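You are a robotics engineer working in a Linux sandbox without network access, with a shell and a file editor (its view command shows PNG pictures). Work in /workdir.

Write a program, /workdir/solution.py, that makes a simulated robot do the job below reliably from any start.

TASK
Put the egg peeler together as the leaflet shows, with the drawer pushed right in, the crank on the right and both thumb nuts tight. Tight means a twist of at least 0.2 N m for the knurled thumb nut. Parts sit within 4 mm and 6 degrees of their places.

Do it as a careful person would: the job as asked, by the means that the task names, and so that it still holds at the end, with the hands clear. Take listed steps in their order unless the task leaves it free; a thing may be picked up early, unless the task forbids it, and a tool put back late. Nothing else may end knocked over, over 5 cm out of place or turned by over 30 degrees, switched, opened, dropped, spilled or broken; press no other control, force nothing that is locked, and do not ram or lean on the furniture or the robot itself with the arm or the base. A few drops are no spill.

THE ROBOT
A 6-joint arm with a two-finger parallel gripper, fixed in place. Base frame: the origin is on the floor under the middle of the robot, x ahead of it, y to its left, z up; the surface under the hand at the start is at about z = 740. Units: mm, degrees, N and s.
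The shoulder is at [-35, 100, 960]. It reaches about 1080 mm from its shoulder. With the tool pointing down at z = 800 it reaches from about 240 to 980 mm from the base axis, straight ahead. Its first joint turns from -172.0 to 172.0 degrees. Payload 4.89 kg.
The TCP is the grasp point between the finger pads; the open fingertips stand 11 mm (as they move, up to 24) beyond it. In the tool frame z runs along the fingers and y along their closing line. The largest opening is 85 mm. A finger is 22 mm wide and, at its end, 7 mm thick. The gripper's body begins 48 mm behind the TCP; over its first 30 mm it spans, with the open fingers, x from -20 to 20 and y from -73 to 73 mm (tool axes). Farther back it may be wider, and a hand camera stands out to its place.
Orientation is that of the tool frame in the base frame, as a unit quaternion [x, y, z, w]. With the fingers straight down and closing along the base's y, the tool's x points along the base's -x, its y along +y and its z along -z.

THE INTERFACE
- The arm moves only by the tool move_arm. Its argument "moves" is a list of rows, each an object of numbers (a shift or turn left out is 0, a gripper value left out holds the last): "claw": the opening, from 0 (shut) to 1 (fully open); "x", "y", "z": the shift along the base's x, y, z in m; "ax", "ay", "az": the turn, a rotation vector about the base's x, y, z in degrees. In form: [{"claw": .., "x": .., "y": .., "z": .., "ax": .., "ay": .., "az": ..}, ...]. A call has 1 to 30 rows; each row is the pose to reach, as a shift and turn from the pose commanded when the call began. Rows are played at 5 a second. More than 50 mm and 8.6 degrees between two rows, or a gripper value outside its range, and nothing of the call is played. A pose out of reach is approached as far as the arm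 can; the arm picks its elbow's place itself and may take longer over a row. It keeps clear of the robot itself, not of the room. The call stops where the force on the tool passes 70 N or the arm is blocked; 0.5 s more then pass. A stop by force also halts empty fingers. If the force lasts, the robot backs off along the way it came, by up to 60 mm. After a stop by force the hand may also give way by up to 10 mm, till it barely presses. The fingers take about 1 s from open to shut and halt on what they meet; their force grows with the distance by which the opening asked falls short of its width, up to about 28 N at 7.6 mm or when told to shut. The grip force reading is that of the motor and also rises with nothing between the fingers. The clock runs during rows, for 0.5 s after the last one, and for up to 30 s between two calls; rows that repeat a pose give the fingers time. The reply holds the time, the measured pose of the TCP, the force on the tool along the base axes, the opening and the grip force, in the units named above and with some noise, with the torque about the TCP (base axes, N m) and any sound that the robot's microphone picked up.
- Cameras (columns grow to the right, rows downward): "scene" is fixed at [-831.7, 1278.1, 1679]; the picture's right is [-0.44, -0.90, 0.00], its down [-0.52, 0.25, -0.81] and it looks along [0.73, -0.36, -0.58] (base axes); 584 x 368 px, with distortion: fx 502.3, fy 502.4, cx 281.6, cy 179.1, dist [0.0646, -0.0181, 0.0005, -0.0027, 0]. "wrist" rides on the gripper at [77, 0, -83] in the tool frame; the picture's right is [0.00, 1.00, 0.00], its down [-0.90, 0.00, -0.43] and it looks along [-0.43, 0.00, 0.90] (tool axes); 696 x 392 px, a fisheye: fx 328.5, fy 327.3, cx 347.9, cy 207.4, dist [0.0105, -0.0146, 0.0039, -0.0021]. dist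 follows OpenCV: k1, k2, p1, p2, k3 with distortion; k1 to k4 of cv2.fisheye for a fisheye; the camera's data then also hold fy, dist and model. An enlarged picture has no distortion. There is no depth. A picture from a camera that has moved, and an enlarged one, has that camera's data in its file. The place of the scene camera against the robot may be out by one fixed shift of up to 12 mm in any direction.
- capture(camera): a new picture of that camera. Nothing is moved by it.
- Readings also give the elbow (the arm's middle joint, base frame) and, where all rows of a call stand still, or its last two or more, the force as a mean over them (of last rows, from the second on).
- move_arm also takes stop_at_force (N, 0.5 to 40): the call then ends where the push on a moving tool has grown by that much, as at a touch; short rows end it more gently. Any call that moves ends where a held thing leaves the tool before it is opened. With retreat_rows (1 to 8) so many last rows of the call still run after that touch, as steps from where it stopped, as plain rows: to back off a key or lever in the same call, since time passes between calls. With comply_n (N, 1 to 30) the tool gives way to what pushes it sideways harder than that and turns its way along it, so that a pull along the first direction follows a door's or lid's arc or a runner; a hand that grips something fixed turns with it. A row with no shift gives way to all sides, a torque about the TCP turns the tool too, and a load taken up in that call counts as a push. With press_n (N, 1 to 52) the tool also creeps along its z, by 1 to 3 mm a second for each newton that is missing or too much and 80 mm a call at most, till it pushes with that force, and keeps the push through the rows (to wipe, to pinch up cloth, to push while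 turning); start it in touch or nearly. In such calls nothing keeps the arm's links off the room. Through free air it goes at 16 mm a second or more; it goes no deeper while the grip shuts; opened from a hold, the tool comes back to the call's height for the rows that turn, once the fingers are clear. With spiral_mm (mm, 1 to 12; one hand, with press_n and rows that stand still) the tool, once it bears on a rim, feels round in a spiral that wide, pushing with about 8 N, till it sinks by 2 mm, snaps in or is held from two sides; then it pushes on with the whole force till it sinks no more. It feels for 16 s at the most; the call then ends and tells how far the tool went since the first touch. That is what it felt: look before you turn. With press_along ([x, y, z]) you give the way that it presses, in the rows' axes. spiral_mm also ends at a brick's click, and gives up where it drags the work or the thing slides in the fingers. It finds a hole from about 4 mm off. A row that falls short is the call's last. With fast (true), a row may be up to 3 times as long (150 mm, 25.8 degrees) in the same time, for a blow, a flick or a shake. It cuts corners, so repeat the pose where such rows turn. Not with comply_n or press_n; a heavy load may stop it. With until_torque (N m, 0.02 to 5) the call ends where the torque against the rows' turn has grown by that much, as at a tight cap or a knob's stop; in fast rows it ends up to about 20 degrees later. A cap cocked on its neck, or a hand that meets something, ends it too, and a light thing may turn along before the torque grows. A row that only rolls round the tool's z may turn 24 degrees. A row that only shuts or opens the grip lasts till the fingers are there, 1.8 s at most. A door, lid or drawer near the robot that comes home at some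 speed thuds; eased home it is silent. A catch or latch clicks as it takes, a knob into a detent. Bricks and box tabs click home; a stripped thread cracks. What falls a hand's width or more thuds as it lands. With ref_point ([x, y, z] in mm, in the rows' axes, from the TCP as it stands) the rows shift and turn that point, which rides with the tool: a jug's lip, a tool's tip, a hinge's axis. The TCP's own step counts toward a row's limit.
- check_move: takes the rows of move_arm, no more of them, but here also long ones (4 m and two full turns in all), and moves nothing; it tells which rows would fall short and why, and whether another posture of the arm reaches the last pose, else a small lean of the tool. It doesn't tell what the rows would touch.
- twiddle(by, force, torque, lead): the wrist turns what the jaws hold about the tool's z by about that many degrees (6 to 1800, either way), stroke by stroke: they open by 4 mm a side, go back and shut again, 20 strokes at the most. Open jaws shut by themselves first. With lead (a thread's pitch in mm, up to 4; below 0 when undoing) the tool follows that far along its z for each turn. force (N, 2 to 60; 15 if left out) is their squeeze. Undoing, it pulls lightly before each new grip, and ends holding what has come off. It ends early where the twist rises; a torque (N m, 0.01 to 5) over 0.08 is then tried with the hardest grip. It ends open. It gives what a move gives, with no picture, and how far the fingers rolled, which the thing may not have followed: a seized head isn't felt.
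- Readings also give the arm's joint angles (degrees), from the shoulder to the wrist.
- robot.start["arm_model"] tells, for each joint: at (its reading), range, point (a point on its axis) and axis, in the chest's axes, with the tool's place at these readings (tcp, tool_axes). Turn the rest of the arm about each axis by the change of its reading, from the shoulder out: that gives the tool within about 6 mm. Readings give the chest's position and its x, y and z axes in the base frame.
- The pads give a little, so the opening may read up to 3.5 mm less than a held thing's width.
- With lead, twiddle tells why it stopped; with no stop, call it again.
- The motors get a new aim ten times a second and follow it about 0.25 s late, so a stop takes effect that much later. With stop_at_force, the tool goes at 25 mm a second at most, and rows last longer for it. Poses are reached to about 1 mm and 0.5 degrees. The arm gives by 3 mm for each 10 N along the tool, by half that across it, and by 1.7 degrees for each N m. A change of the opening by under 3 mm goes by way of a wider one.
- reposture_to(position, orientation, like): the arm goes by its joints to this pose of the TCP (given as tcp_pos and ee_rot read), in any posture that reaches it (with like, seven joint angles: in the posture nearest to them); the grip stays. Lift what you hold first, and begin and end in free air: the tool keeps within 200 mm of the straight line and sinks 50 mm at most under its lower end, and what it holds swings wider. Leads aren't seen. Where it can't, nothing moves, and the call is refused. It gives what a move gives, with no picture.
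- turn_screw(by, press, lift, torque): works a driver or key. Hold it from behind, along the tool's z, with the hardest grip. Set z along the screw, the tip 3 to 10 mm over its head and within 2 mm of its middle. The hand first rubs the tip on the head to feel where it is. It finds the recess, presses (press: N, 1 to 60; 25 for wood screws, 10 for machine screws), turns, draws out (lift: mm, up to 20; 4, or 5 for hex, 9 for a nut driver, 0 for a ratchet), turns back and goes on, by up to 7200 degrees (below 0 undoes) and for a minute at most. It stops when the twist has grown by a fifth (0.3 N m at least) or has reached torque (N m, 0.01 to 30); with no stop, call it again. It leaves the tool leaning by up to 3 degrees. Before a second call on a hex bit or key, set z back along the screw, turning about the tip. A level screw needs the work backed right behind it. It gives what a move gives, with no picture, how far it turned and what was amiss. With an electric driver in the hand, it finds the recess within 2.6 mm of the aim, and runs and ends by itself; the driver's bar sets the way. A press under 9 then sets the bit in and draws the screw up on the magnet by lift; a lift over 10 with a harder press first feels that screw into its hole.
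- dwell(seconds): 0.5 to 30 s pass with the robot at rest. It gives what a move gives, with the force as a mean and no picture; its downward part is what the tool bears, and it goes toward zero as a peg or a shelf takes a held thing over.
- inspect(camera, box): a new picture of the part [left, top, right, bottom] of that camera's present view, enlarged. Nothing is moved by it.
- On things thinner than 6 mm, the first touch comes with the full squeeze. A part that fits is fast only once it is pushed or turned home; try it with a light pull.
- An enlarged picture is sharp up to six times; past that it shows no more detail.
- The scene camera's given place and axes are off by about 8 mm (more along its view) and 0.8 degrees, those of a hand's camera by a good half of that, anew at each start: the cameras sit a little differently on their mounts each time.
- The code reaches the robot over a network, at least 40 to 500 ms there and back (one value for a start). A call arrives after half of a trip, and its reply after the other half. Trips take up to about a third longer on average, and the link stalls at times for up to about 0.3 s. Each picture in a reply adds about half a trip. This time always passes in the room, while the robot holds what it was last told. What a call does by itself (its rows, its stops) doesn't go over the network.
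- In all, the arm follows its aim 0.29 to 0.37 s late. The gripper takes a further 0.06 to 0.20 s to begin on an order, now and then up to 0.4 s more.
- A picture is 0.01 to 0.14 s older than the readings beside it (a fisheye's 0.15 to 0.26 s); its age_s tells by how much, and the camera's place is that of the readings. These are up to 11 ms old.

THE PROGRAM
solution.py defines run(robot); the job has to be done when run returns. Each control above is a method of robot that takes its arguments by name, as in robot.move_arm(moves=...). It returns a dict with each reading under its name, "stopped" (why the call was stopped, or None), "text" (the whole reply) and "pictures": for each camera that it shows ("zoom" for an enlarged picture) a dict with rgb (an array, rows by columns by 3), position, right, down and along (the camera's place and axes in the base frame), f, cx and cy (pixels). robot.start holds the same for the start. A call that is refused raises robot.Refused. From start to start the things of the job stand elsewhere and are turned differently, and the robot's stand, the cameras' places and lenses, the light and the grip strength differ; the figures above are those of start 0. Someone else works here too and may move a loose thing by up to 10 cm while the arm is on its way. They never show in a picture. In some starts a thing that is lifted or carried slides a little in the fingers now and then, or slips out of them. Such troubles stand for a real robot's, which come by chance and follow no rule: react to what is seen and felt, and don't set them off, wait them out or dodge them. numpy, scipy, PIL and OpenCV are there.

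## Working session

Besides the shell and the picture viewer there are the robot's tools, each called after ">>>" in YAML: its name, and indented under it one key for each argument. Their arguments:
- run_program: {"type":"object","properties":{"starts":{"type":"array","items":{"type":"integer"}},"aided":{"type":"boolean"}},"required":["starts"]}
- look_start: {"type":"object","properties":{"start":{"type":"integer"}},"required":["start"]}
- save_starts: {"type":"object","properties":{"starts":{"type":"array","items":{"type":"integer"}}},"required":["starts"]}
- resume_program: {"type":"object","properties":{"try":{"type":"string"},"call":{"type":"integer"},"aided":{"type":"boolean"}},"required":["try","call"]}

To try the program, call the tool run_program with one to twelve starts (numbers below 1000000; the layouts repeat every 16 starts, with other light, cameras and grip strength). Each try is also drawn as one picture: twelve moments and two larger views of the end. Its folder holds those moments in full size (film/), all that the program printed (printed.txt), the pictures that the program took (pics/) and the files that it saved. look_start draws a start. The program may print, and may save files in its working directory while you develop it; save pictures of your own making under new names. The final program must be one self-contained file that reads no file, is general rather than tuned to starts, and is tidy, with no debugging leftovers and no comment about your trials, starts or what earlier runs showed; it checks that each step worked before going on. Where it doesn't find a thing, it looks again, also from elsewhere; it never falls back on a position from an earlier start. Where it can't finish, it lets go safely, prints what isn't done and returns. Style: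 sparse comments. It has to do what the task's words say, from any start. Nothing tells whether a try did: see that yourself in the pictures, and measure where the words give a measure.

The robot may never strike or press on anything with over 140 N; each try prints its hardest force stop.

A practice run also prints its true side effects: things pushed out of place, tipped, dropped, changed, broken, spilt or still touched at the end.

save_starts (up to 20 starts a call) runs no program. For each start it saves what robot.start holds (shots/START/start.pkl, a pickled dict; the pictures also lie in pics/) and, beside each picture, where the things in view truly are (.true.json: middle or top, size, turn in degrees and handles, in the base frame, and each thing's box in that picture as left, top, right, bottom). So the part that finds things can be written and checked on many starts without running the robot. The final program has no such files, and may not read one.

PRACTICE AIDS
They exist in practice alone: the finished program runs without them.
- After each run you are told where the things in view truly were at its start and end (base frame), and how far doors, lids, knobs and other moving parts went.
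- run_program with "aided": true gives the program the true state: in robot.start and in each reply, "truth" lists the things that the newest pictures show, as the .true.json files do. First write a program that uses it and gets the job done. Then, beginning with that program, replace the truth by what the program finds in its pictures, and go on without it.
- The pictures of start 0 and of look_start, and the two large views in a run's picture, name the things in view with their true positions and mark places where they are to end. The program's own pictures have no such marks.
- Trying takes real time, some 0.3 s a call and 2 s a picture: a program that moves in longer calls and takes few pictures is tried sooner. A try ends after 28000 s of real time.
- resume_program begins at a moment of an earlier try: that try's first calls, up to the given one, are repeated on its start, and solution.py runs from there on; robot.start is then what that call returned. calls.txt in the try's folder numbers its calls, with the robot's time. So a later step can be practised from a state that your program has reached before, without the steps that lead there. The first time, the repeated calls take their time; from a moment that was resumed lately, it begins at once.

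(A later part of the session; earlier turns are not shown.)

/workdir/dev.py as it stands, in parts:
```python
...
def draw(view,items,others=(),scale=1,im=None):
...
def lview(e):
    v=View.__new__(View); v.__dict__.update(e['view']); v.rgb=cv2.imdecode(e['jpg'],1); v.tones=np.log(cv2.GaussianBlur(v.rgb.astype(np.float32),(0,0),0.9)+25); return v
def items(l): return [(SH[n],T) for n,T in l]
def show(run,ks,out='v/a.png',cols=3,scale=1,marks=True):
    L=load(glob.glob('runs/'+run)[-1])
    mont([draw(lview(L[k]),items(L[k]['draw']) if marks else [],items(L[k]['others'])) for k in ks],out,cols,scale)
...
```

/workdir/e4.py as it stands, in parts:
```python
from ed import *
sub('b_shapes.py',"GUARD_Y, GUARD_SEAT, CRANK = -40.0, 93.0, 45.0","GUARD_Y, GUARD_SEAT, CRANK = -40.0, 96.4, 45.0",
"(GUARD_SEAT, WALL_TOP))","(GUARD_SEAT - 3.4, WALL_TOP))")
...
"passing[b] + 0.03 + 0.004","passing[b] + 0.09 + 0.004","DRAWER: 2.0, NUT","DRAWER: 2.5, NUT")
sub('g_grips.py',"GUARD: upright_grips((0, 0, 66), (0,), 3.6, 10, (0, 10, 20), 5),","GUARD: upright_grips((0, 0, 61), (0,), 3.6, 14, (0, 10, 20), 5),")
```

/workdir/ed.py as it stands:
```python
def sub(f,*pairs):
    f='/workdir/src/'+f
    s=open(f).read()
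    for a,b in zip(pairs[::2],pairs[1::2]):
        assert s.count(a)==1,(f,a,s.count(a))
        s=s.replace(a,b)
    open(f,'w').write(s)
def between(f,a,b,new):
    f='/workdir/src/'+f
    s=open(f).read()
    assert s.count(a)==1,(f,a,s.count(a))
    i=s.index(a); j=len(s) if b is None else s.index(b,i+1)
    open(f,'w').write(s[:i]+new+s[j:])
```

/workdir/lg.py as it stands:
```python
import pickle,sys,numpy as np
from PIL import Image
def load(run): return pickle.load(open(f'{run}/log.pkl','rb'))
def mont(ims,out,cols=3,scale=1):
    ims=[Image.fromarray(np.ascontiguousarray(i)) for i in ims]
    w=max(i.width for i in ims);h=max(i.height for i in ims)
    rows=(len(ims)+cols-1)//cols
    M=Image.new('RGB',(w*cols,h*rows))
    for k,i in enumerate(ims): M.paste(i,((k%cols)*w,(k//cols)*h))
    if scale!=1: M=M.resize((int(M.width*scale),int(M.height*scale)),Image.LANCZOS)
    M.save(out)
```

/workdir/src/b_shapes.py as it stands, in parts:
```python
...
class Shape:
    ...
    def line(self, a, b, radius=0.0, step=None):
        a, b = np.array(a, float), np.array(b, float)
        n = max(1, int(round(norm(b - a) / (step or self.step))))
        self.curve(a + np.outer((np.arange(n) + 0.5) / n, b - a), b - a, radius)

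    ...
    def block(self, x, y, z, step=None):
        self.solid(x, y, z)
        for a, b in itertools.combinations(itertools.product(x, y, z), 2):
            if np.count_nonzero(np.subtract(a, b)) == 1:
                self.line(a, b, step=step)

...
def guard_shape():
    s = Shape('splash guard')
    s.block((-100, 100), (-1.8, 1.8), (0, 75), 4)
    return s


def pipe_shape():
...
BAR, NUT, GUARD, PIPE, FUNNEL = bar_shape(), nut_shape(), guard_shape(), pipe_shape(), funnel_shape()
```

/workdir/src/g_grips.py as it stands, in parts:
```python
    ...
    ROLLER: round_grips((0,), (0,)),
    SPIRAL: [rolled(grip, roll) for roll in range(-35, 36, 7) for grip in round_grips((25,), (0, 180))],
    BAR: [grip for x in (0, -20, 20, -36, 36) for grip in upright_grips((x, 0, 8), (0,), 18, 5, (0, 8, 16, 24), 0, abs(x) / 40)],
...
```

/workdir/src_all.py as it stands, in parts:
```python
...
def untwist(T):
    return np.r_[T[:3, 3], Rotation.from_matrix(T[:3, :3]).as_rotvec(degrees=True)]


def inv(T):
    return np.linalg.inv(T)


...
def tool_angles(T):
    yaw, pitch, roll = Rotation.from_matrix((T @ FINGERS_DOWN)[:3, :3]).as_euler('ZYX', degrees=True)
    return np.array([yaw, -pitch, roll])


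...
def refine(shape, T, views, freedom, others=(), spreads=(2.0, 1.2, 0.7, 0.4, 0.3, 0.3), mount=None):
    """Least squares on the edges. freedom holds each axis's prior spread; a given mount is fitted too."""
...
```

```bash
cd /workdir; for s in 68 71 73; do echo == $s; grep -B6 -A8 TROUBLE runs/015_start$s/log.txt | cut -c1-220; done; echo; tail -n 22 runs/015_start65/log.txt | cut -c1-250
```

```text
== 68
 147  347.9   second #19
 147  347.9 STEP left bar
 147  347.9 take bearing bar 0.42 [13.87  0.    0.  ] [40.83 -0.   -0.  ]
 149  351.8 spot bearing bar <0.93 n180> [ 0.85  0.64  0.    0.   -0.    0.07] #20
 151  356.9 descend None [ 0.14  0.21 -0.6  -0.08 -0.24  0.16] [ 0.7  0.2 -0.6]
 152  358.9 grip 0.00 18 28.40 [0.01 0.01 0.16]
 152  358.9 TROUBLE the fingers missed the bearing bar
 179  403.5 follow <0.84 n2277> [ 0.05  0.04  0.   -0.   -0.    0.01]
 179  403.5 loose [('water funnel', [777.9, 190.1, 744.6, -0.0]), ('spray pipe', [705.3, 84.2, 745.6, 6.8]), ('splash guard', [716.3, -7.8, 745.6, 6.5]), ('bearing bar', [571.6, 130.7, 739.6, 19.1]), ('bearing bar', [426
 179  403.5 STEP left bar
 179  403.5 take bearing bar 0.46 [86.41 -0.01  0.01] [40.84 -0.   -0.  ]
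 181  418.7 spot bearing bar <0.95 n180> [ 0.81  0.19  0.    0.   -0.    0.04] #21
 183  423.8 descend None [-0.21  0.66  0.2   0.17 -0.02  0.01] [-0.6 -0.3 -0.6]
 184  425.6 grip 18.10 18 39.00 [-0.07 -0.04 -0.14]
 185  428.2 lifted 18.10 [ 0.01  0.09 -0.73] [-0.02  0.02  0.01]
== 71
 161  393.2   second #24
 161  393.2 STEP right bar
 161  393.2 take bearing bar 0.43 [25.63 -0.02  0.02] [57.66 -0.   -0.  ]
 163  398.8 spot bearing bar <0.94 n180> [-0.68  0.14  0.   -0.   -0.    0.06] #25
 165  404.5 descend None [-0.44 -0.22  0.49 -0.07  0.9   0.26] [-0.2 -0.2  0.6]
 166  406.6 grip 0.00 18 31.40 [-0.02  0.07  0.  ]
 166  406.6 TROUBLE the fingers missed the bearing bar
 193  457.5 follow <0.79 n1831> [ 0.04 -0.17  0.   -0.   -0.    0.04]
 193  457.5 loose [('water funnel', [431.7, 580.1, 744.4, -0.0]), ('spray pipe', [415.0, 370.2, 745.4, 51.9]), ('splash guard', [488.1, 313.2, 745.4, 51.7]), ('bearing bar', [307.8, 453.4, 739.4, 27.4]), ('thumb nut', [3
 193  457.5 STEP right bar
 193  457.5 take bearing bar 0.42 [27.42 -0.01  0.  ] [57.7 -0.  -0. ]
 195  473.3 spot bearing bar <0.92 n180> [-0.28  0.13  0.   -0.   -0.    0.12] #26
 197  478.8 descend None [ 0.36 -0.39 -0.31 -0.11 -0.04 -0.01] [-0.2 -0.1 -0.4]
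 198  481.0 grip 18.10 18 39.10 [-0.14 -0.02  0.4 ]
 199  483.7 lifted 18.10 [-0.01  0.21 -0.36] [ 0.    0.01 -0.02]
== 73
 162  381.2 confirm feed spiral <0.48 n756> [ 0.25  0.54  0.    5.68  0.23 -0.45] 1.56 #20
 162  381.2   second #21
 162  381.2 STEP left bar
 162  381.2 take bearing bar 0.43 [37.4  -0.   -0.02] [39.39 -0.    0.  ]
 164  385.2 spot bearing bar <0.92 n180> [ 0.21  0.81  0.    0.   -0.    0.19] #22
 166  389.7 descend stopped in row 13: the force on the tool changed by as much as was asked; the commanded pose now lies on the row's line, as far along as the tool got [ -0.49  -0.2  -12.36  -0.09   0.21   0.14] [ 1.  
 166  389.7 TROUBLE the fingers met something above the bearing bar
 193  435.3 follow <0.81 n2452> [ 0.02  0.06  0.   -0.    0.   -0.02]
 193  435.3 loose [('water funnel', [547.4, 686.7, 739.8, -0.0]), ('spray pipe', [559.5, 477.2, 745.8, 42.2]), ('splash guard', [621.8, 408.7, 745.8, 42.2]), ('bearing bar', [454.5, 470.6, 739.8, 37.8]), ('bearing bar', 
 193  435.3 STEP left bar
 193  435.3 take bearing bar 0.44 [50.22 -0.01 -0.01] [39.37 -0.    0.  ]
 195  451.6 spot bearing bar <0.94 n181> [-0.38  0.48  0.    0.   -0.   -0.02] #23
 197  456.8 descend None [-0.23  0.06 -0.36 -0.06  0.09  0.04] [-0.1 -0.5 -0.6]
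 198  458.5 grip 18.30 18 29.60 [0.07 0.08 0.06]
 199  461.1 lifted 18.30 [ 0.07 -0.21 -0.69] [0.   0.01 0.03]

 125  319.8 take feed spiral 0.71 [45.06  0.05  8.01] [21.05 -0.   -0.  ]
 127  325.1 spot feed spiral <0.53 n437> [ 0.58 -0.98  0.   -1.01 -0.    0.65] #15
 129  330.8 descend None [ 0.95  0.35  0.71 -0.15 -0.02  0.08] [ 0.  -0.8 -0.7]
 130  332.9 grip 30.20 29.60 41.80 [-0.17  0.16  0.29]
 131  335.7 lifted 30.20 [ 0.06 -0.06 -1.72] [ 0.03  0.   -0.03]
 132  337.9 STOPPED stopped in row 7: the held thing left the tool; the commanded pose is now the measured one
 132  337.9 TROUBLE it slipped out of the fingers
 159  389.9 follow <0.87 n2472> [-0.07 -0.06 -0.   -0.   -0.   -0.02]
 159  389.9 loose [('water funnel', [659.0, 684.6, 739.8, -0.0]), ('spray pipe', [521.1, 369.4, 745.8, 61.8]), ('splash guard', [603.0, 325.8, 745.8, 61.6]), ('bearing bar', [443.1, 422.2, 739.8, 43.4]), ('bearing bar', [363.9, 416.3, 739.8, 44.4]), 
 159  389.9 STEP feed spiral
 159  389.9 aside feed spiral inf
 159  389.9 TROUBLE the feed spiral is out of reach
 186  459.2 follow <0.87 n2507> [ 0.12  0.03 -0.   -0.   -0.    0.02]
 186  459.2 loose [('water funnel', [659.0, 684.1, 739.8, -0.0]), ('spray pipe', [520.8, 369.4, 745.8, 61.8]), ('splash guard', [602.0, 326.1, 745.8, 61.8]), ('bearing bar', [363.7, 416.4, 739.8, 44.4]), ('bearing bar', [442.6, 422.3, 739.8, 43.3]), 
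 186  459.2 STEP feed spiral
 186  459.2 aside feed spiral inf
 186  459.2 TROUBLE the feed spiral is out of reach
 213  528.7 follow <0.87 n2501> [-0.12 -0.1  -0.   -0.   -0.   -0.  ]
 213  528.7 loose [('water funnel', [658.1, 681.4, 739.8, -0.0]), ('spray pipe', [520.7, 369.5, 745.8, 61.6]), ('splash guard', [603.0, 325.6, 745.8, 61.6]), ('bearing bar', [363.9, 416.8, 739.8, 44.2]), ('bearing bar', [442.9, 422.6, 739.8, 43.2]), 
 213  528.7 STEP feed spiral
 213  528.7 aside feed spiral inf
 213  528.7 TROUBLE the feed spiral is out of reach
```

```bash
cd /workdir; cat > s_.py <<'E'
from dev import *
show('015_start75',[43,44,46,48,50,51],cols=3)
E
python s_.py; for s in 68 71 73; do grep loose runs/015_start$s/log.txt | grep -o "('bearing bar', [^)]*)" | tr '\n' ' '; echo; done
```

```text
('bearing bar', [498.9, 167.5, 739.6, 13.9]) ('bearing bar', [426.7, 408.1, 739.6, 86.3]) ('bearing bar', [571.6, 130.7, 739.6, 19.1]) ('bearing bar', [426.9, 408.2, 739.6, 86.4]) 
('bearing bar', [296.6, 401.3, 739.4, 69.4]) ('bearing bar', [220.8, 439.4, 739.4, 25.6]) ('bearing bar', [307.8, 453.4, 739.4, 27.4]) 
('bearing bar', [339.6, 446.5, 739.8, 50.1]) ('bearing bar', [411.0, 415.5, 739.8, 37.4]) ('bearing bar', [454.5, 470.6, 739.8, 37.8]) ('bearing bar', [339.9, 446.7, 739.8, 50.2]) 
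```

View /workdir/v/a.png

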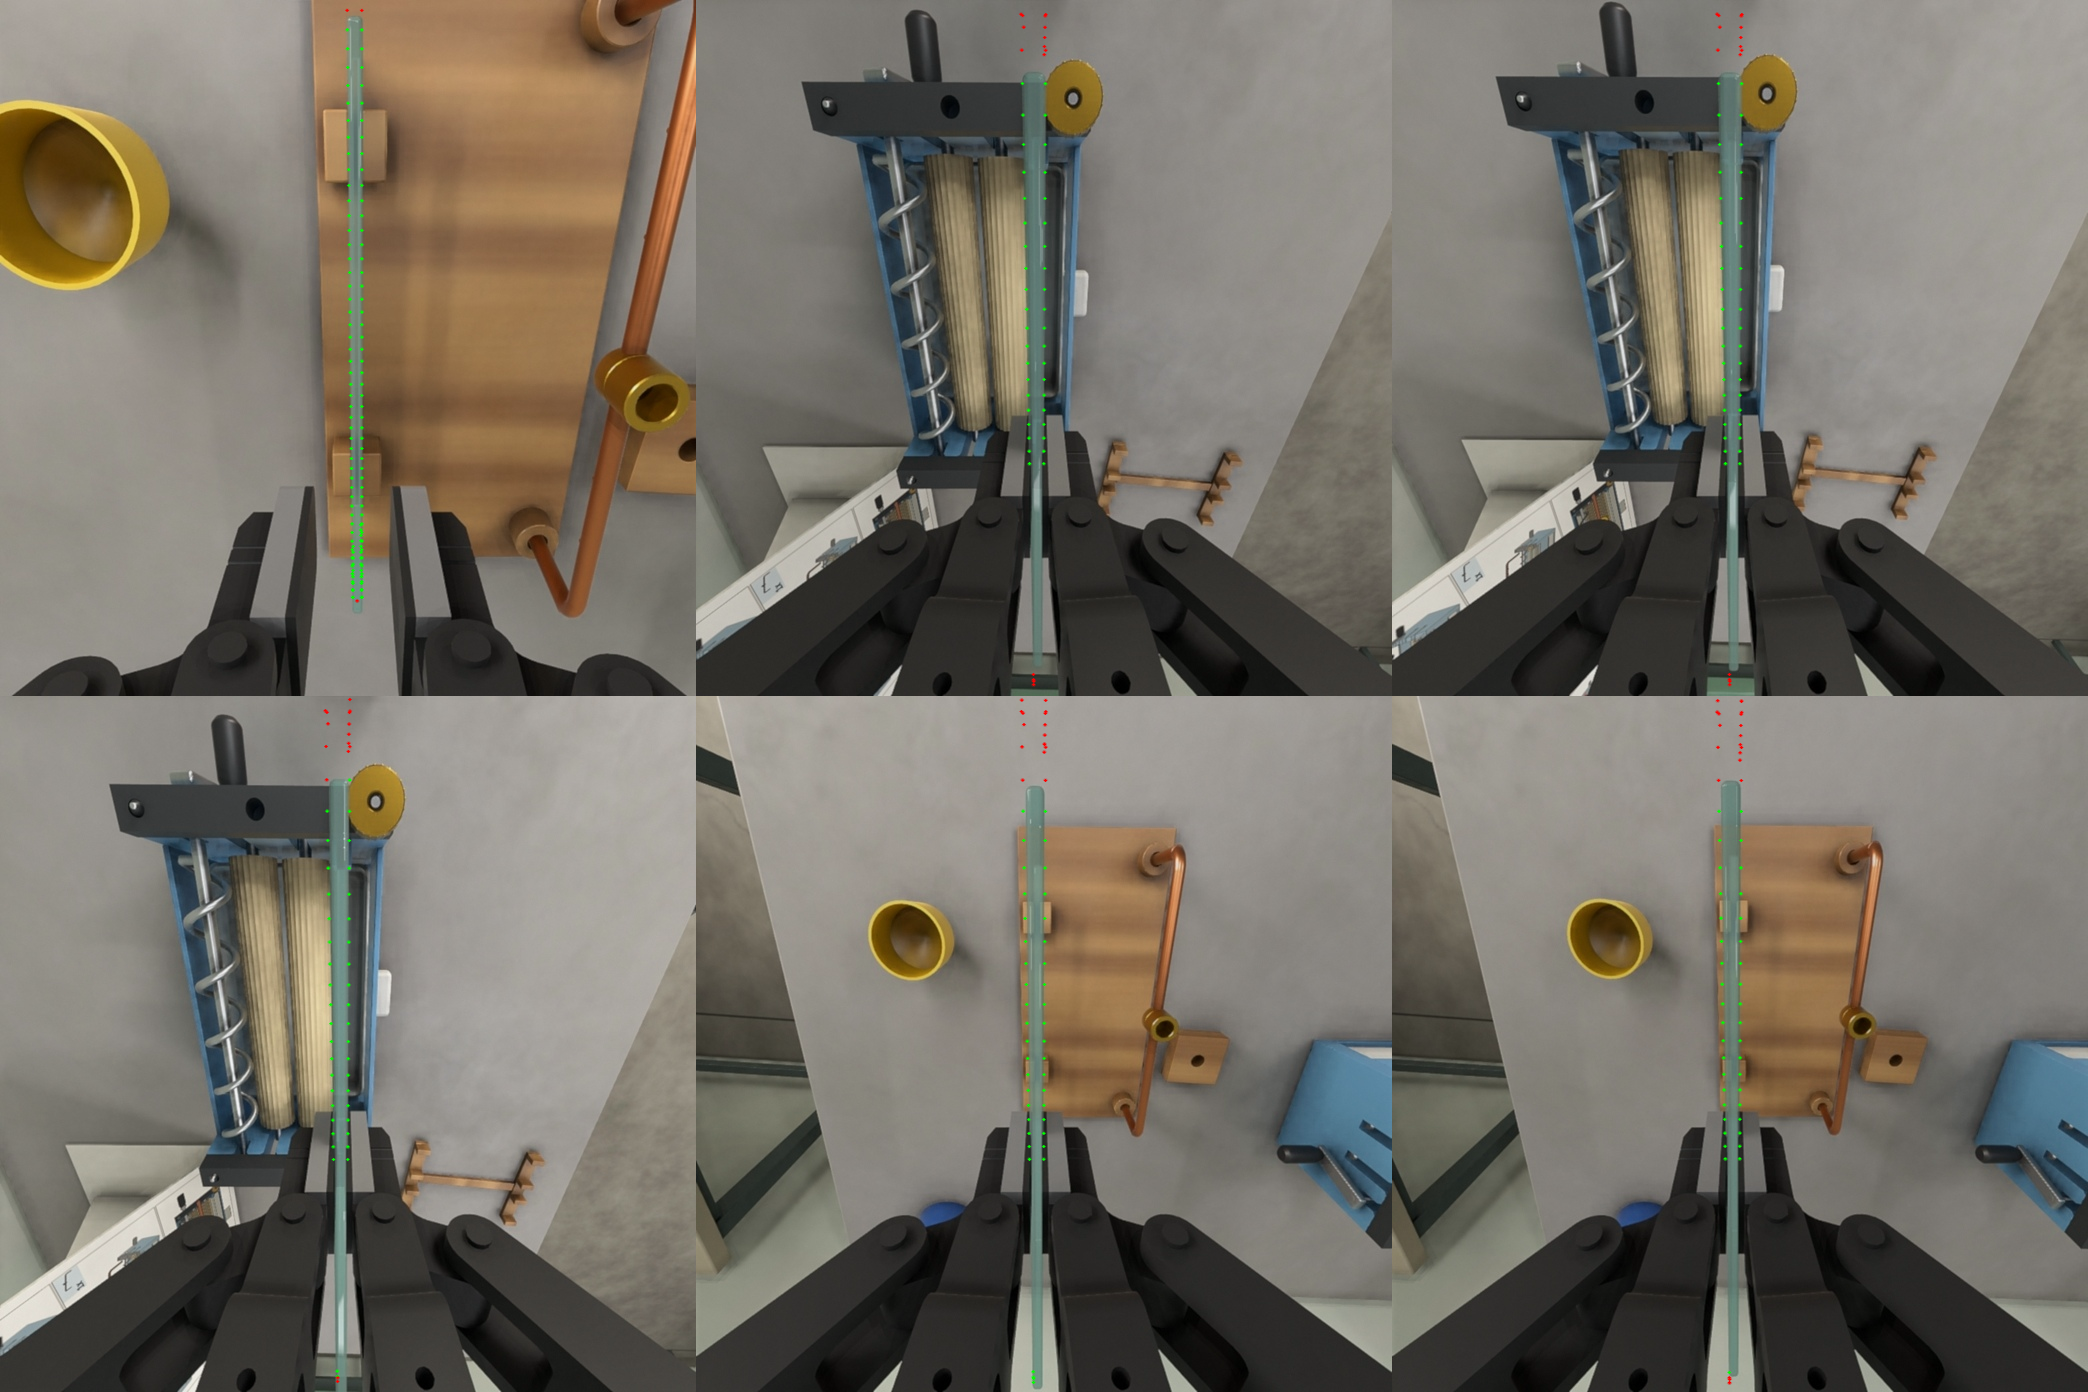

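```bash
cd /workdir; grep -l "left the tool" runs/*/log.txt; for f in $(grep -l "left the tool" runs/*/log.txt); do echo $f; grep -B4 -A3 "left the tool" $f | cut -c1-170; done; echo; grep -h "held spray" runs/01[345]*/log.txt | cut -c1-140; grep -h -A2 "spot spray" runs/01[345]*/log.txt | grep grip | cut -c1-40 | tr '\n' ' '
```

```text
runs/013_start22/log.txt
runs/015_start65/log.txt
runs/015_start75/log.txt
runs/013_start22/log.txt
  34   87.3 spot shell drawer <0.57 n259> [ 0.1  -0.57 -0.    0.    0.   -0.24] #0
  36   92.4 descend None [ 0.5   0.02 -0.13  0.04 -0.16 -0.11] [ 0.   0.2 -0.1]
  37   94.6 grip 24.70 24.50 30.20 [0.02 0.13 0.17]
  38   97.2 lifted 24.70 [-0.04  0.03 -0.91] [0.05, -0.1, 0.0]
  39   99.3 STOPPED stopped in row 8: the held thing left the tool; the commanded pose is now the measured one
  39   99.3 CRASH Traceback (most recent call last): |   File "solution.py", line 1524, in run |     _run(_Spy(robot)) |     ~~~~^^^^^^^^^^^^^ |   File "solution.py", lin
runs/015_start65/log.txt
 127  325.1 spot feed spiral <0.53 n437> [ 0.58 -0.98  0.   -1.01 -0.    0.65] #15
 129  330.8 descend None [ 0.95  0.35  0.71 -0.15 -0.02  0.08] [ 0.  -0.8 -0.7]
 130  332.9 grip 30.20 29.60 41.80 [-0.17  0.16  0.29]
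 131  335.7 lifted 30.20 [ 0.06 -0.06 -1.72] [ 0.03  0.   -0.03]
 132  337.9 STOPPED stopped in row 7: the held thing left the tool; the commanded pose is now the measured one
 132  337.9 TROUBLE it slipped out of the fingers
 159  389.9 follow <0.87 n2472> [-0.07 -0.06 -0.   -0.   -0.   -0.02]
 159  389.9 loose [('water funnel', [659.0, 684.6, 739.8, -0.0]), ('spray pipe', [521.1, 369.4, 745.8, 61.8]), ('splash guard', [603.0, 325.8, 745.8, 61.6]), ('bearing ba
runs/015_start75/log.txt
  42  114.1 take shell drawer 0.26 [132.94   0.     0.06] [-41.22  -0.    -0.  ]
  44  117.4 spot shell drawer <0.92 n285> [-1.   -0.12 -0.   -0.   -0.    1.21] #0
  46  122.6 descend None [ 1.34  0.06  0.62 -0.2  -0.01  0.2 ] [ 0.  -0.6 -0.6]
  47  124.5 grip 24.80 24.50 39.30 [ 0.01 -0.14  0.35]
  48  127.0 STOPPED stopped in row 9: the held thing left the tool; the commanded pose is now the measured one
  48  127.0 TROUBLE it slipped out of the fingers
  75  175.5 follow <0.81 n2394> [-0.05 -0.16 -0.   -0.    0.    0.01]
  75  175.5 loose [('water funnel', [668.8, 300.2, 739.6, -0.0]), ('shell drawer', [262.2, 549.7, 739.6, 133.9]), ('rubber roller', [103.3, 739.9, 760.9, 42.0]), ('rubber

 247  708.9 held spray pipe <0.83 n299> [-0.1   0.03 -0.68 -0.02  1.05 -0.25] <0.91 n297> [ 1.02  0.05 -2.17 -0.07  0.18 -0.27] #37
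 254  810.3 held spray pipe <0.90 n298> [ 0.35 -0.07  0.01 -0.02  0.37  0.05] <0.90 n298> [ 0.66 -0.08 -0.36  0.01  0.04  0.06] #37
 261  674.0 held spray pipe <0.50 n298> [-0.01  0.   -0.09  0.14  0.31  0.14] <0.96 n297> [-2.06  0.01  0.54 -0.11  6.94 -0.07] #37
 239  973.7 held spray pipe <0.92 n293> [ 0.07  0.09 -0.09 -0.1   0.41 -0.24] <0.92 n293> [ 0.18  0.09 -0.24 -0.11  0.32 -0.24] #37
 277  929.3 held spray pipe <0.85 n292> [-0.23 -0.02  0.24 -0.02  0.29  0.14] <0.85 n293> [-0.52 -0.01  0.54  0.    0.63  0.16] #46
 270  913.8 held spray pipe <0.46 n296> [ 0.19 -0.01  0.62 -0.01 -0.42 -0.29] <0.46 n300> [-5.05 -0.02  8.12 -0.01 -3.27  0.22] #46
 291  958.8 held spray pipe <0.40 n295> [-0.07 -0.02  0.31 -0.14 -0.12 -0.05] <0.45 n293> [ 2.94 -0.03 -1.96  0.22  7.89  0.2 ] #48
 310 1001.0 held spray pipe <0.36 n288> [-0.05 -0.03  0.3   0.05 -0.01 -0.1 ] <0.37 n289> [-2.11 -0.03  3.29  0.01 -0.67 -0.16] #50
 330 1045.2 held spray pipe <0.12 n281> [ 0.1  -0.01  0.12  0.03 -0.04  0.04] <0.23 n271> [ 9.23  0.03 -6.01 -0.04 -8.18  0.01] #52
 380 1154.3 held spray pipe <0.33 n297> [ 0.08 -0.01 -0.34 -0.07  0.79 -0.1 ] <0.55 n303> [-4.81 -0.02  8.86  0.15 -1.82  0.39] #54
 293  931.6 held spray pipe <0.90 n298> [-0.26  0.01  0.05 -0.21  0.32  0.21] <0.89 n298> [-0.41  0.01  0.16 -0.22  0.55  0.21] #48
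 318  988.0 held spray pipe <0.90 n295> [ 0.19 -0.09 -0.02 -0.09  0.33 -0.06] <0.90 n295> [ 0.24 -0.09 -0.06 -0.09  0.28 -0.06] #47
 268  871.7 held spray pipe <0.91 n297> [ 0.18 -0.07  0.24 -0.16  0.13 -0.17] <0.90 n299> [ 0.27 -0.04  0.2  -0.14 -0.04 -0.16] #46
 319 1032.4 held spray pipe <0.87 n302> [ 0.41 -0.02  0.24  0.05  0.6   0.28] <0.88 n302> [ 0.48 -0.03  0.19  0.07  0.62  0.28] #49
 293  967.7 held spray pipe <0.87 n291> [ 0.12  0.13  0.39 -0.09  0.25 -0.05] <0.88 n290> [-0.07  0.09  0.81  0.01  0.44 -0.1 ] #48
 317  984.6 held spray pipe <0.85 n303> [-0.17  0.07  0.25 -0.02  0.52 -0.08] <0.84 n303> [-0.36  0.08  0.47 -0.01  0.71 -0.08] #49
 343 1054.9 held spray pipe <0.84 n297> [ 0.29 -0.09 -0.03 -0.12  0.5   0.41] <0.86 n296> [ 0.56 -0.09 -0.34 -0.07  0.26  0.41] #52
 281 1128.3 held spray pipe <0.91 n295> [ 0.13  0.12 -0.   -0.11  0.15 -0.38] <0.91 n295> [ 0.17  0.12 -0.05 -0.11  0.12 -0.38] #46
 244  701.1 grip 20.20 19.20 37.70 [ 0.2  251  803.5 grip 20.20 19.20 24.80 [-0.0  258  666.9 grip 20.10 19.20 23.30 [-0.0  236  966.0 grip 19.80 19.20 22.60 [-0.2  274  922.4 grip 19.90 19.20 21.20 [-0.0  267  906.7 grip 20.00 19.20 31.30 [-0.1  377 1147.0 grip 20.20 19.20 30.90 [-0.0  290  924.1 grip 20.10 19.20 30.70 [-0.1  315  979.8 grip 19.90 19.20 39.00 [-0.1  265  865.4 grip 20.10 19.20 25.90 [ 0.1  316 1024.9 grip 20.20 19.20 38.80 [-0.0  290  960.4 grip 19.80 19.20 43.00 [0.33  314  977.4 grip 20.10 19.20 29.80 [-0.0  340 1047.7 grip 20.00 19.20 27.00 [-0.0  277 1118.0 grip 20.00 19.20 23.70 [-0.1 
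```

```bash
cd /workdir; grep -h "spot splash\|held splash" runs/01[345]*/log.txt | cut -c1-140 | head -50; sed -n 128,134p runs/015_start65/calls.txt | cut -c1-400
```

```text
 219  650.1 spot splash guard <0.91 n179> [-0.98  1.58 -0.    0.   -0.    0.44] #32
 225  664.7 held splash guard <0.94 n46> [ 0.08 -0.   -0.   -0.    0.   -0.01] <0.93 n56> [  0.01  -0.01 -12.     0.01  -8.99  -0.02] #33
 199  616.0 spot splash guard <0.94 n179> [ 0.24  0.75 -0.    0.    0.    0.19] #32
 205  629.6 held splash guard <0.90 n48> [ 0.04 -0.   -0.03 -0.    0.18 -0.  ] <0.93 n49> [-0.95  0.01 -8.02  0.01 -2.94  0.01] #33
 211  728.0 spot splash guard <0.96 n177> [-0.35  1.24 -0.   -0.    0.    0.15] #32
 217  741.2 held splash guard <0.96 n46> [ 0.14 -0.    0.01 -0.   -0.01  0.  ] <0.98 n42> [-7.03  0.02 10.2   0.01  3.22  0.02] #33
 205  574.5 spot splash guard <0.94 n179> [ 0.15  0.49 -0.   -0.    0.    0.03] #32
 211  587.8 held splash guard <0.98 n75> [ 0.21  0.02 -0.02  0.01  0.08  0.03] <0.97 n73> [ 0.1   0.03 -6.06  0.02 -5.89  0.02] #33
 214  911.3 spot splash guard <0.93 n175> [ 1.43  1.62  0.   -0.   -0.   -0.02] #32
 220  927.3 held splash guard <0.95 n81> [-0.01  0.05 -0.01 -0.05  0.04  0.03] <0.89 n79> [  0.01   0.02 -11.87  -0.08   1.87   0.01] #33
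 240  519.6 spot splash guard <0.88 n173> [ 2.72  2.31  0.   -0.   -0.   -0.11] #32
 246  533.8 held splash guard <0.82 n84> [ 0.07  0.01 -0.02  0.13  0.14  0.01] <0.83 n85> [-1.99 -0.02 -8.95  0.12 -2.97 -0.01] #33
 249  870.1 spot splash guard <0.93 n174> [ 0.22  0.73 -0.    0.    0.   -0.06] #40
 255  884.1 held splash guard <0.87 n74> [-0.14  0.   -0.01  0.17  0.11  0.01] <0.87 n73> [-0.96 -0.03 -2.96  0.1   0.09 -0.03] #41
 235  837.7 spot splash guard <0.94 n178> [ 0.45  0.59 -0.    0.    0.    0.26] #40
 241  851.3 held splash guard <0.99 n74> [-0.09 -0.03 -0.02  0.    0.1  -0.  ] <0.97 n78> [ -1.65  -0.   -12.18   0.04  -6.77   0.02] #41
 260  864.4 spot splash guard <0.89 n173> [-0.27  1.61 -0.   -0.   -0.    0.19] #42
 266  878.3 held splash guard <0.91 n75> [-0.09  0.   -0.    0.1   0.03  0.02] <0.92 n75> [-0.71 -0.02 -1.37  0.09  1.91  0.  ] #43
 290  928.2 spot splash guard <0.94 n124> [-0.22  1.24 -0.    0.   -0.    0.4 ] #41
 296  941.4 held splash guard <0.88 n74> [-0.1  -0.04 -0.02 -0.01  0.13 -0.03] <0.84 n74> [ -2.06  -0.01 -10.55   0.01  -1.96  -0.01] #42
 233  798.7 spot splash guard <0.95 n175> [ 0.6   0.51 -0.    0.    0.   -0.03] #40
 239  812.7 held splash guard <0.93 n50> [-0.19 -0.04  0.02 -0.03 -0.11 -0.03] <0.97 n46> [ 1.25 -0.01  6.19 -0.01  1.26 -0.01] #41
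 289  965.4 spot splash guard <0.93 n173> [-0.19  1.45  0.   -0.   -0.    0.3 ] #43
 295  980.4 held splash guard <0.91 n82> [ 0.07 -0.02 -0.01  0.02  0.05 -0.03] <0.93 n79> [ 7.02 -0.02  1.6   0.05  2.02 -0.03] #44
 264  902.3 spot splash guard <0.93 n173> [0.05 0.96 0.   0.   0.   0.18] #42
 270  917.3 held splash guard <0.82 n78> [ 0.14  0.06  0.07  0.   -0.36  0.05] <0.82 n82> [ 1.23  0.03  1.44 -0.08 -1.77  0.02] #43
 289  925.0 spot splash guard <0.93 n179> [-0.29  1.52 -0.    0.    0.    0.26] #43
 295  938.8 held splash guard <0.97 n74> [-0.18  0.03  0.02  0.06 -0.11  0.03] <0.95 n78> [-0.69  0.02 -3.54  0.06 -3.92  0.01] #44
 315  997.2 spot splash guard <0.89 n174> [-0.63  0.7   0.   -0.    0.   -0.17] #46
 321 1010.8 held splash guard <0.73 n74> [ 0.06 -0.02  0.01  0.08  0.01 -0.02] <0.72 n67> [-2.93 -0.01 -9.87  0.14 -1.07 -0.01] #47
 284  940.0 spot splash guard <0.91 n121> [-7.24  1.47  0.    0.   -0.    0.22] #43
 290  954.6 held splash guard <0.71 n55> [-0.    0.01 -0.    0.01  0.01  0.02] <0.96 n39> [-10.13   0.     9.97   0.     7.33   0.01] #44
 309  996.2 held splash guard <0.72 n55> [-0.    0.   -0.    0.    0.    0.01] <0.94 n39> [-10.07  -0.     6.13  -0.     4.3    0.  ] #46
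 327 1038.9 held splash guard <0.73 n56> [ 0.    0.    0.03  0.   -0.15  0.01] <0.96 n47> [-9.72 -0.01  0.65 -0.01 -3.95  0.01] #48
 345 1084.0 held splash guard <0.71 n57> [ 0.   -0.02  0.02 -0.02 -0.18  0.  ] <0.76 n64> [-0.09 -0.02  3.52 -0.04 -6.27  0.  ] #50
 366 1140.1 held splash guard <0.66 n58> [-0.   -0.01  0.02 -0.01 -0.14 -0.01] <0.96 n58> [ -6.8   -0.01  -3.57  -0.04 -11.08  -0.  ] #51
 387 1192.7 held splash guard <0.96 n58> [-0.25 -0.    0.02 -0.03 -0.08  0.01] <0.96 n59> [-0.1  -0.   -0.11 -0.03 -0.68  0.01] #52
 407 1245.6 held splash guard <0.96 n82> [-0.17  0.02  0.01 -0.09 -0.04  0.01] <0.94 n61> [-1.71 -0.   -8.03 -0.01 -3.76  0.01] #53
 253 1064.6 spot splash guard <0.96 n125> [-0.06  0.92  0.   -0.   -0.    0.25] #40
 259 1078.5 held splash guard <0.86 n54> [ 0.14  0.02 -0.01  0.02  0.08  0.01] <0.88 n53> [ 0.03  0.02 -0.06  0.02  1.03  0.01] #41
128 326.9 s move_arm
129 330.8 s move_arm
130 332.9 s move_arm
131 335.7 s move_arm
132 337.9 s move_arm
133 341.9 s move_arm
134 346.6 s move_arm
```

```bash
cd /workdir; cat t7.py | head -50; cat lg.py; grep loose runs/015_start65/log.txt | grep -o "('feed spiral', [^)]*)"; grep "held" runs/014_start60/log.txt | cut -c1-150; ls shots | tr '\n' ' '; ls runs/015_start65/pics | head -5;  ls runs/015_start65/pics | wc -l; cat runs/015_start65/printed.txt
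```

```text
from dev import *
class R: pass
def bench_of(s):
    d=pickle.load(open(f'v/sv{s}.pkl','rb')); r=R(); r.start=pickle.load(open(f'shots/{s%16}/start.pkl','rb'))
    arm=Arm(r); b=Bench(arm); b.F=d['F']; b.loose=[Part(SH[n],T) for n,T in d['parts']]; b.grid=Grid([d['mid']],620,3)
    log,_=load(f"runs/010_start{s}"); b.views=[xview(l,d['mount']) for l in log if l[0]=='survey']
    b.map_table(Survey(b.views,b.table,d['mid'])); b.truth=d['truth']; return b
def picture(b):
    G=b.grid; im=np.zeros((*G.size,3),np.uint8); im[b.open]=150; im[b.wood]=(200,120,40); im[b.unknown]=(90,0,90)
    b.P=lambda p:cv2.convexHull(np.rint((p[:,:2]-G.low)/3).astype(np.int32)[:,::-1].copy())
    for sh,T in b.loose: cv2.polylines(im,[b.P(footprint(sh,T))],True,(0,255,0))
    cv2.polylines(im,[b.P(footprint(FRAME,b.F))],True,(0,200,255))
    for t in b.truth:
        if 'leaf' in t['name']: cv2.polylines(im,[b.P(apply(pose(*t['centre'],t['yaw']),rectangle((-210,210),(-96,96))))],True,(255,0,0))
    return im
SS=[32,33,34,35,36,37,40,42,43,45,46,47]
import pickle,sys,numpy as np
from PIL import Image
def load(run): return pickle.load(open(f'{run}/log.pkl','rb'))
def mont(ims,out,cols=3,scale=1):
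    ims=[Image.fromarray(np.ascontiguousarray(i)) for i in ims]
    w=max(i.width for i in ims);h=max(i.height for i in ims)
    rows=(len(ims)+cols-1)//cols
    M=Image.new('RGB',(w*cols,h*rows))
    for k,i in enumerate(ims): M.paste(i,((k%cols)*w,(k//cols)*h))
    if scale!=1: M=M.resize((int(M.width*scale),int(M.height*scale)),Image.LANCZOS)
    M.save(out)
('feed spiral', [-12.0, 868.3, 755.3, 45.0])
('feed spiral', [-55.5, 914.8, 755.3, 4.1])
('feed spiral', [-54.7, 914.3, 755.1, 4.4])
('feed spiral', [-55.9, 914.8, 755.3, 4.2])
  39   95.3 held shell drawer <0.60 n153> [ 0.22 -0.06  0.08  0.12 -0.01 -0.06] <0.60 n153> [ 0.22 -0.06  0.08  0.12 -0.01 -0.06] #1
  60  147.4 held rubber roller <0.97 n132> [ 0.25  0.1   0.38  0.    0.51 -0.06] <0.97 n132> [ 0.25  0.1   0.38  0.    0.51 -0.06] #5
  78  183.7 held rubber roller <0.89 n139> [ 0.36  0.07  1.25  0.   -0.19  0.01] <0.89 n139> [ 0.36  0.07  1.25  0.   -0.19  0.01] #9
 104  230.9 held feed spiral <0.59 n397> [ 0.57  0.01  0.77  0.43  0.07 -0.06] <0.60 n401> [ 0.02  0.08  2.02 -1.18 -0.17  0.35] #13
 126  270.0 held bearing bar <0.97 n147> [ 1.06  0.05  0.35  0.03  0.04 -0.02] <0.97 n147> [ 0.98  0.05  0.55  0.02 -0.07 -0.02] #17
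 152  311.6 held bearing bar <0.96 n168> [ 1.27  0.05  0.28  0.09 -0.01  0.04] <0.97 n166> [ 0.98  0.05  0.79  0.1  -0.16  0.04] #21
 172  347.5 held thumb nut <0.81 n60> [-0.6   0.   -0.13 -0.   -0.29  0.  ] <0.90 n60> [-4.19 -0.01  2.88  0.   -2.78  0.  ] #25
 193  537.6 held thumb nut <0.96 n62> [-0.3   0.01 -0.01  0.    0.45  0.  ] <0.96 n62> [-0.37  0.01  0.06  0.    0.43  0.  ] #29
 211  587.8 held splash guard <0.98 n75> [ 0.21  0.02 -0.02  0.01  0.08  0.03] <0.97 n73> [ 0.1   0.03 -6.06  0.02 -5.89  0.02] #33
 218  600.6 STOPPED stopped in row 2: it sank and bears again, or is held from two sides; the commanded pose is now the measured one
 234  625.8 STOPPED stopped in row 2: it sank and bears again, or is held from two sides; the commanded pose is now the measured one
 261  674.0 held spray pipe <0.50 n298> [-0.01  0.   -0.09  0.14  0.31  0.14] <0.96 n297> [-2.06  0.01  0.54 -0.11  6.94 -0.07] #37
0 1 10 11 12 13 14 15 2 3 4 5 6 7 8 9 000_scene.json
000_scene.png
000_wrist.json
000_wrist.png
002_wrist.json
150
feed spiral: it slipped out of the fingers
feed spiral: the feed spiral is out of reach
feed spiral: the feed spiral is out of reach
feed spiral: the feed spiral is out of reach
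Not done: feed spiral, left bar, right bar, left nut, right nut, splash guard, spray pipe, funnel
```

View /workdir/runs/015_start65/film.png

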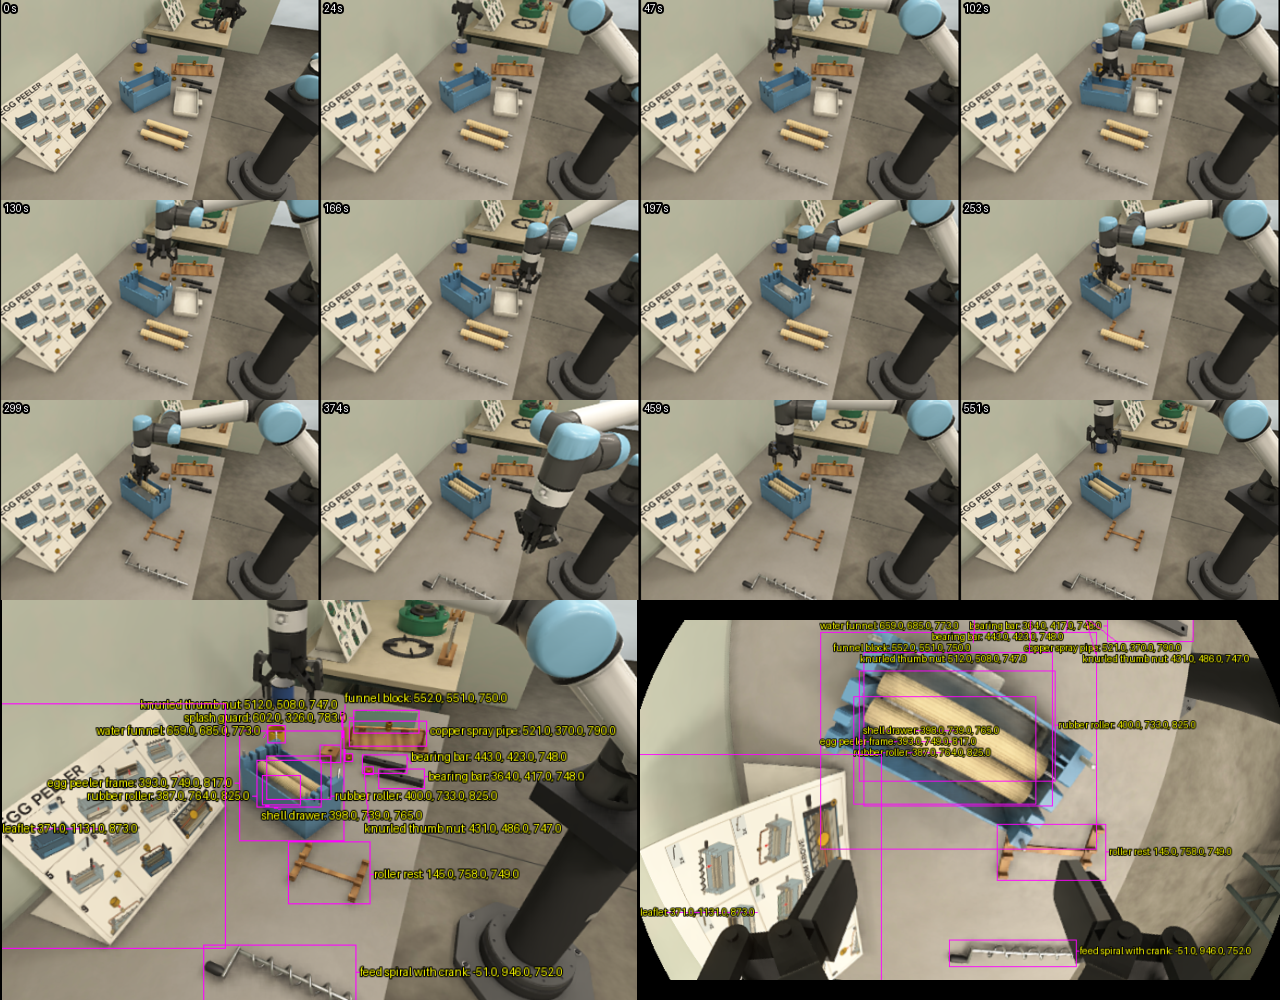

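```bash
cd /workdir; cp -r src src_015; cat > e_.py <<'E'
from ed import *
sub('b_shapes.py',"""    s.block((-100, 100), (-1.8, 1.8), (0, 75), 4)
""","""    s.block((-100, 100), (-1.8, 1.8), (0, 75), 4)
    for x in (-100, 100):
        s.line((x, -1, 75), (x, 1, 75), step=0.25)
""")
sub('g_grips.py',"for roll in range(-35, 36, 7) for grip","for roll in range(-180, 180, 8) for grip")
E
python e_.py; cat > t11.py <<'E'
from dev import *
import sys
cases=[]
for r in sorted(glob.glob('runs/01[45]_*')):
    try: L=load(r)
    except Exception: continue
    for k,e in enumerate(L):
        if e['name']=='held': cases.append((r[5:],k,e))
pickle.dump(cases,open('v/held.pkl','wb'))
for r,k,e in cases:
    n,T=e['draw'][0]
    if n=='splash guard':
        v=lview(e); M=inv(v.hand)@T
        fit=refine(GUARD,T,[v],(3,0.1,0.01,0.2,0.01,0.1))
        fit2=refine(GUARD,T,[v],(3,0.1,3,0.2,3,0.1),spreads=(2,1.2,.7,.4,.3,.3,.3,.3))
        print(r,k,np.round(tool_angles(v.hand)[1]),fit.count,round(fit.support,2),untwist(inv(T)@fit.T),round(fit2.support,2),untwist(inv(T)@fit2.T),fit2.sigma[[0,2,4]])
E
python t11.py
```

```text
014_start53 33 -1.0 59 0.85 [-0.5   0.    0.   -0.01 -0.    0.  ] 0.95 [-1.69 -0.   -1.31  0.    0.96  0.  ] [0.93 1.98 1.41]
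014_start54 33 -0.0 87 0.59 [-0.03  0.01  0.    0.02  0.   -0.01] 0.92 [-0.37 -0.    1.36  0.    0.74 -0.  ] [1.96 2.52 1.99]
014_start57 33 -0.0 60 0.86 [-0.68 -0.   -0.    0.01  0.   -0.  ] 0.86 [-0.55 -0.   -0.73  0.01 -0.33 -0.  ] [0.99 2.   1.49]
014_start60 33 -0.0 83 0.96 [-0.16  0.    0.   -0.03  0.   -0.01] 0.97 [-0.32  0.    1.04 -0.06  0.37 -0.01] [2.01 2.57 1.94]
014_start61 33 0.0 91 0.95 [-1.69  0.04  0.   -0.13 -0.   -0.03] 0.96 [-1.16  0.04  1.73 -0.14  0.1  -0.03] [1.79 2.47 2.14]
014_start62 33 -0.0 89 0.83 [ 0.03 -0.02  0.   -0.11  0.    0.02] 0.76 [ 0.22 -0.01  0.24 -0.1   0.16  0.01] [2.17 2.33 1.85]
015_start64 41 -0.0 82 0.85 [ 0.01 -0.02 -0.   -0.07  0.    0.01] 0.84 [-0.06 -0.02 -0.21 -0.08  0.02  0.01] [1.86 2.46 1.95]
015_start66 41 -0.0 82 0.98 [ 0.04 -0.01  0.    0.04  0.   -0.01] 0.98 [-0.18 -0.01  0.87  0.02  0.53 -0.01] [1.9  2.5  2.02]
015_start67 43 0.0 83 0.9 [ 0.05 -0.01 -0.   -0.03 -0.   -0.  ] 0.9 [ 0.09 -0.01 -0.17 -0.04 -0.1  -0.01] [1.85 2.36 1.88]
015_start68 42 0.0 82 0.83 [-0.   -0.01  0.    0.07  0.    0.01] 0.85 [-0.61 -0.01  1.66  0.05  1.01  0.  ] [1.98 2.49 1.92]
015_start70 41 0.0 63 0.85 [ 0.09 -0.01 -0.    0.05  0.    0.01] 0.85 [-0.41 -0.01 -0.32  0.05  0.52  0.01] [0.55 1.77 1.34]
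015_start71 44 -0.0 82 0.87 [-0.3  -0.01  0.    0.01  0.    0.01] 0.87 [-0.17 -0.01  0.68  0.04  0.45  0.02] [2.64 2.48 2.18]
015_start72 43 -0.0 86 0.83 [-0.15  0.03 -0.   -0.06  0.   -0.02] 0.82 [-0.34  0.02 -0.45 -0.04  0.07 -0.01] [1.64 2.16 1.79]
015_start73 44 0.0 82 0.96 [ 0.57  0.    0.   -0.04  0.   -0.01] 0.96 [ 0.21  0.01  0.3  -0.05  0.55 -0.01] [1.87 2.46 2.  ]
015_start74 47 -0.0 82 0.7 [ 0.44 -0.02 -0.    0.05  0.    0.01] 0.68 [ 0.33 -0.02 -0.5   0.04 -0.    0.01] [1.82 2.37 1.84]
015_start75 44 -0.0 55 0.72 [-0.01 -0.    0.    0.    0.   -0.01] 0.72 [-0.01  0.    0.16 -0.    0.16 -0.01] [2.99 2.51 2.48]
015_start75 46 1.0 55 0.72 [ 0.   -0.    0.    0.    0.   -0.01] 0.72 [ 0.   -0.    0.06  0.    0.06 -0.  ] [2.99 2.52 2.5 ]
015_start75 48 -1.0 55 0.74 [-0.01  0.   -0.   -0.   -0.   -0.01] 0.7 [ 0.   -0.   -0.88  0.01 -0.89 -0.  ] [2.99 2.53 2.55]
015_start75 50 -1.0 85 0.76 [-0.02  0.    0.    0.1  -0.   -0.01] 0.74 [-0.04  0.   -0.73  0.1  -1.19 -0.02] [2.99 2.72 2.6 ]
015_start75 51 -1.0 58 0.66 [ 0.   -0.   -0.    0.02 -0.   -0.  ] 0.65 [ 0.    0.   -1.5  -0.01 -1.47 -0.01] [3.   2.65 2.6 ]
015_start75 52 -11.0 90 0.92 [ 0.14  0.02 -0.    0.02  0.   -0.01] 0.92 [-0.07  0.02 -0.04  0.02  0.38 -0.01] [1.68 2.35 2.2 ]
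015_start75 53 -12.0 90 0.95 [ 0.08  0.02  0.    0.02  0.   -0.01] 0.95 [-0.12  0.02 -0.    0.02  0.4  -0.01] [1.68 2.35 2.22]
015_start79 41 -0.0 62 0.88 [-0.06  0.    0.   -0.02  0.    0.  ] 0.88 [-0.18  0.    0.45 -0.02  0.26  0.  ] [1.9  2.46 1.96]
```

```bash
cd /workdir; cat > s_.py <<'E'
from dev import *
cases=pickle.load(open('v/held.pkl','rb'))
sel=[c for c in cases if (c[0],c[1]) in [('014_start60',25),('014_start60',29),('015_start66',1),('015_start66',16),('015_start66',21),('015_start70',41)]]+[c for c in cases if c[2]['draw'][0][0]=='water funnel'][:1]+[c for c in cases if c[2]['draw'][0][0]=='rubber roller'][:1]
mont([draw(lview(e),items(e['draw'])) for r,k,e in sel],'v/a.png',4,0.75)
print([(r,k) for r,k,e in sel])
E
python s_.py
```

```text
[('014_start60', 25), ('014_start60', 29), ('015_start66', 1), ('015_start66', 16), ('015_start66', 21), ('015_start70', 41), ('014_start53', 41), ('014_start53', 5)]
```

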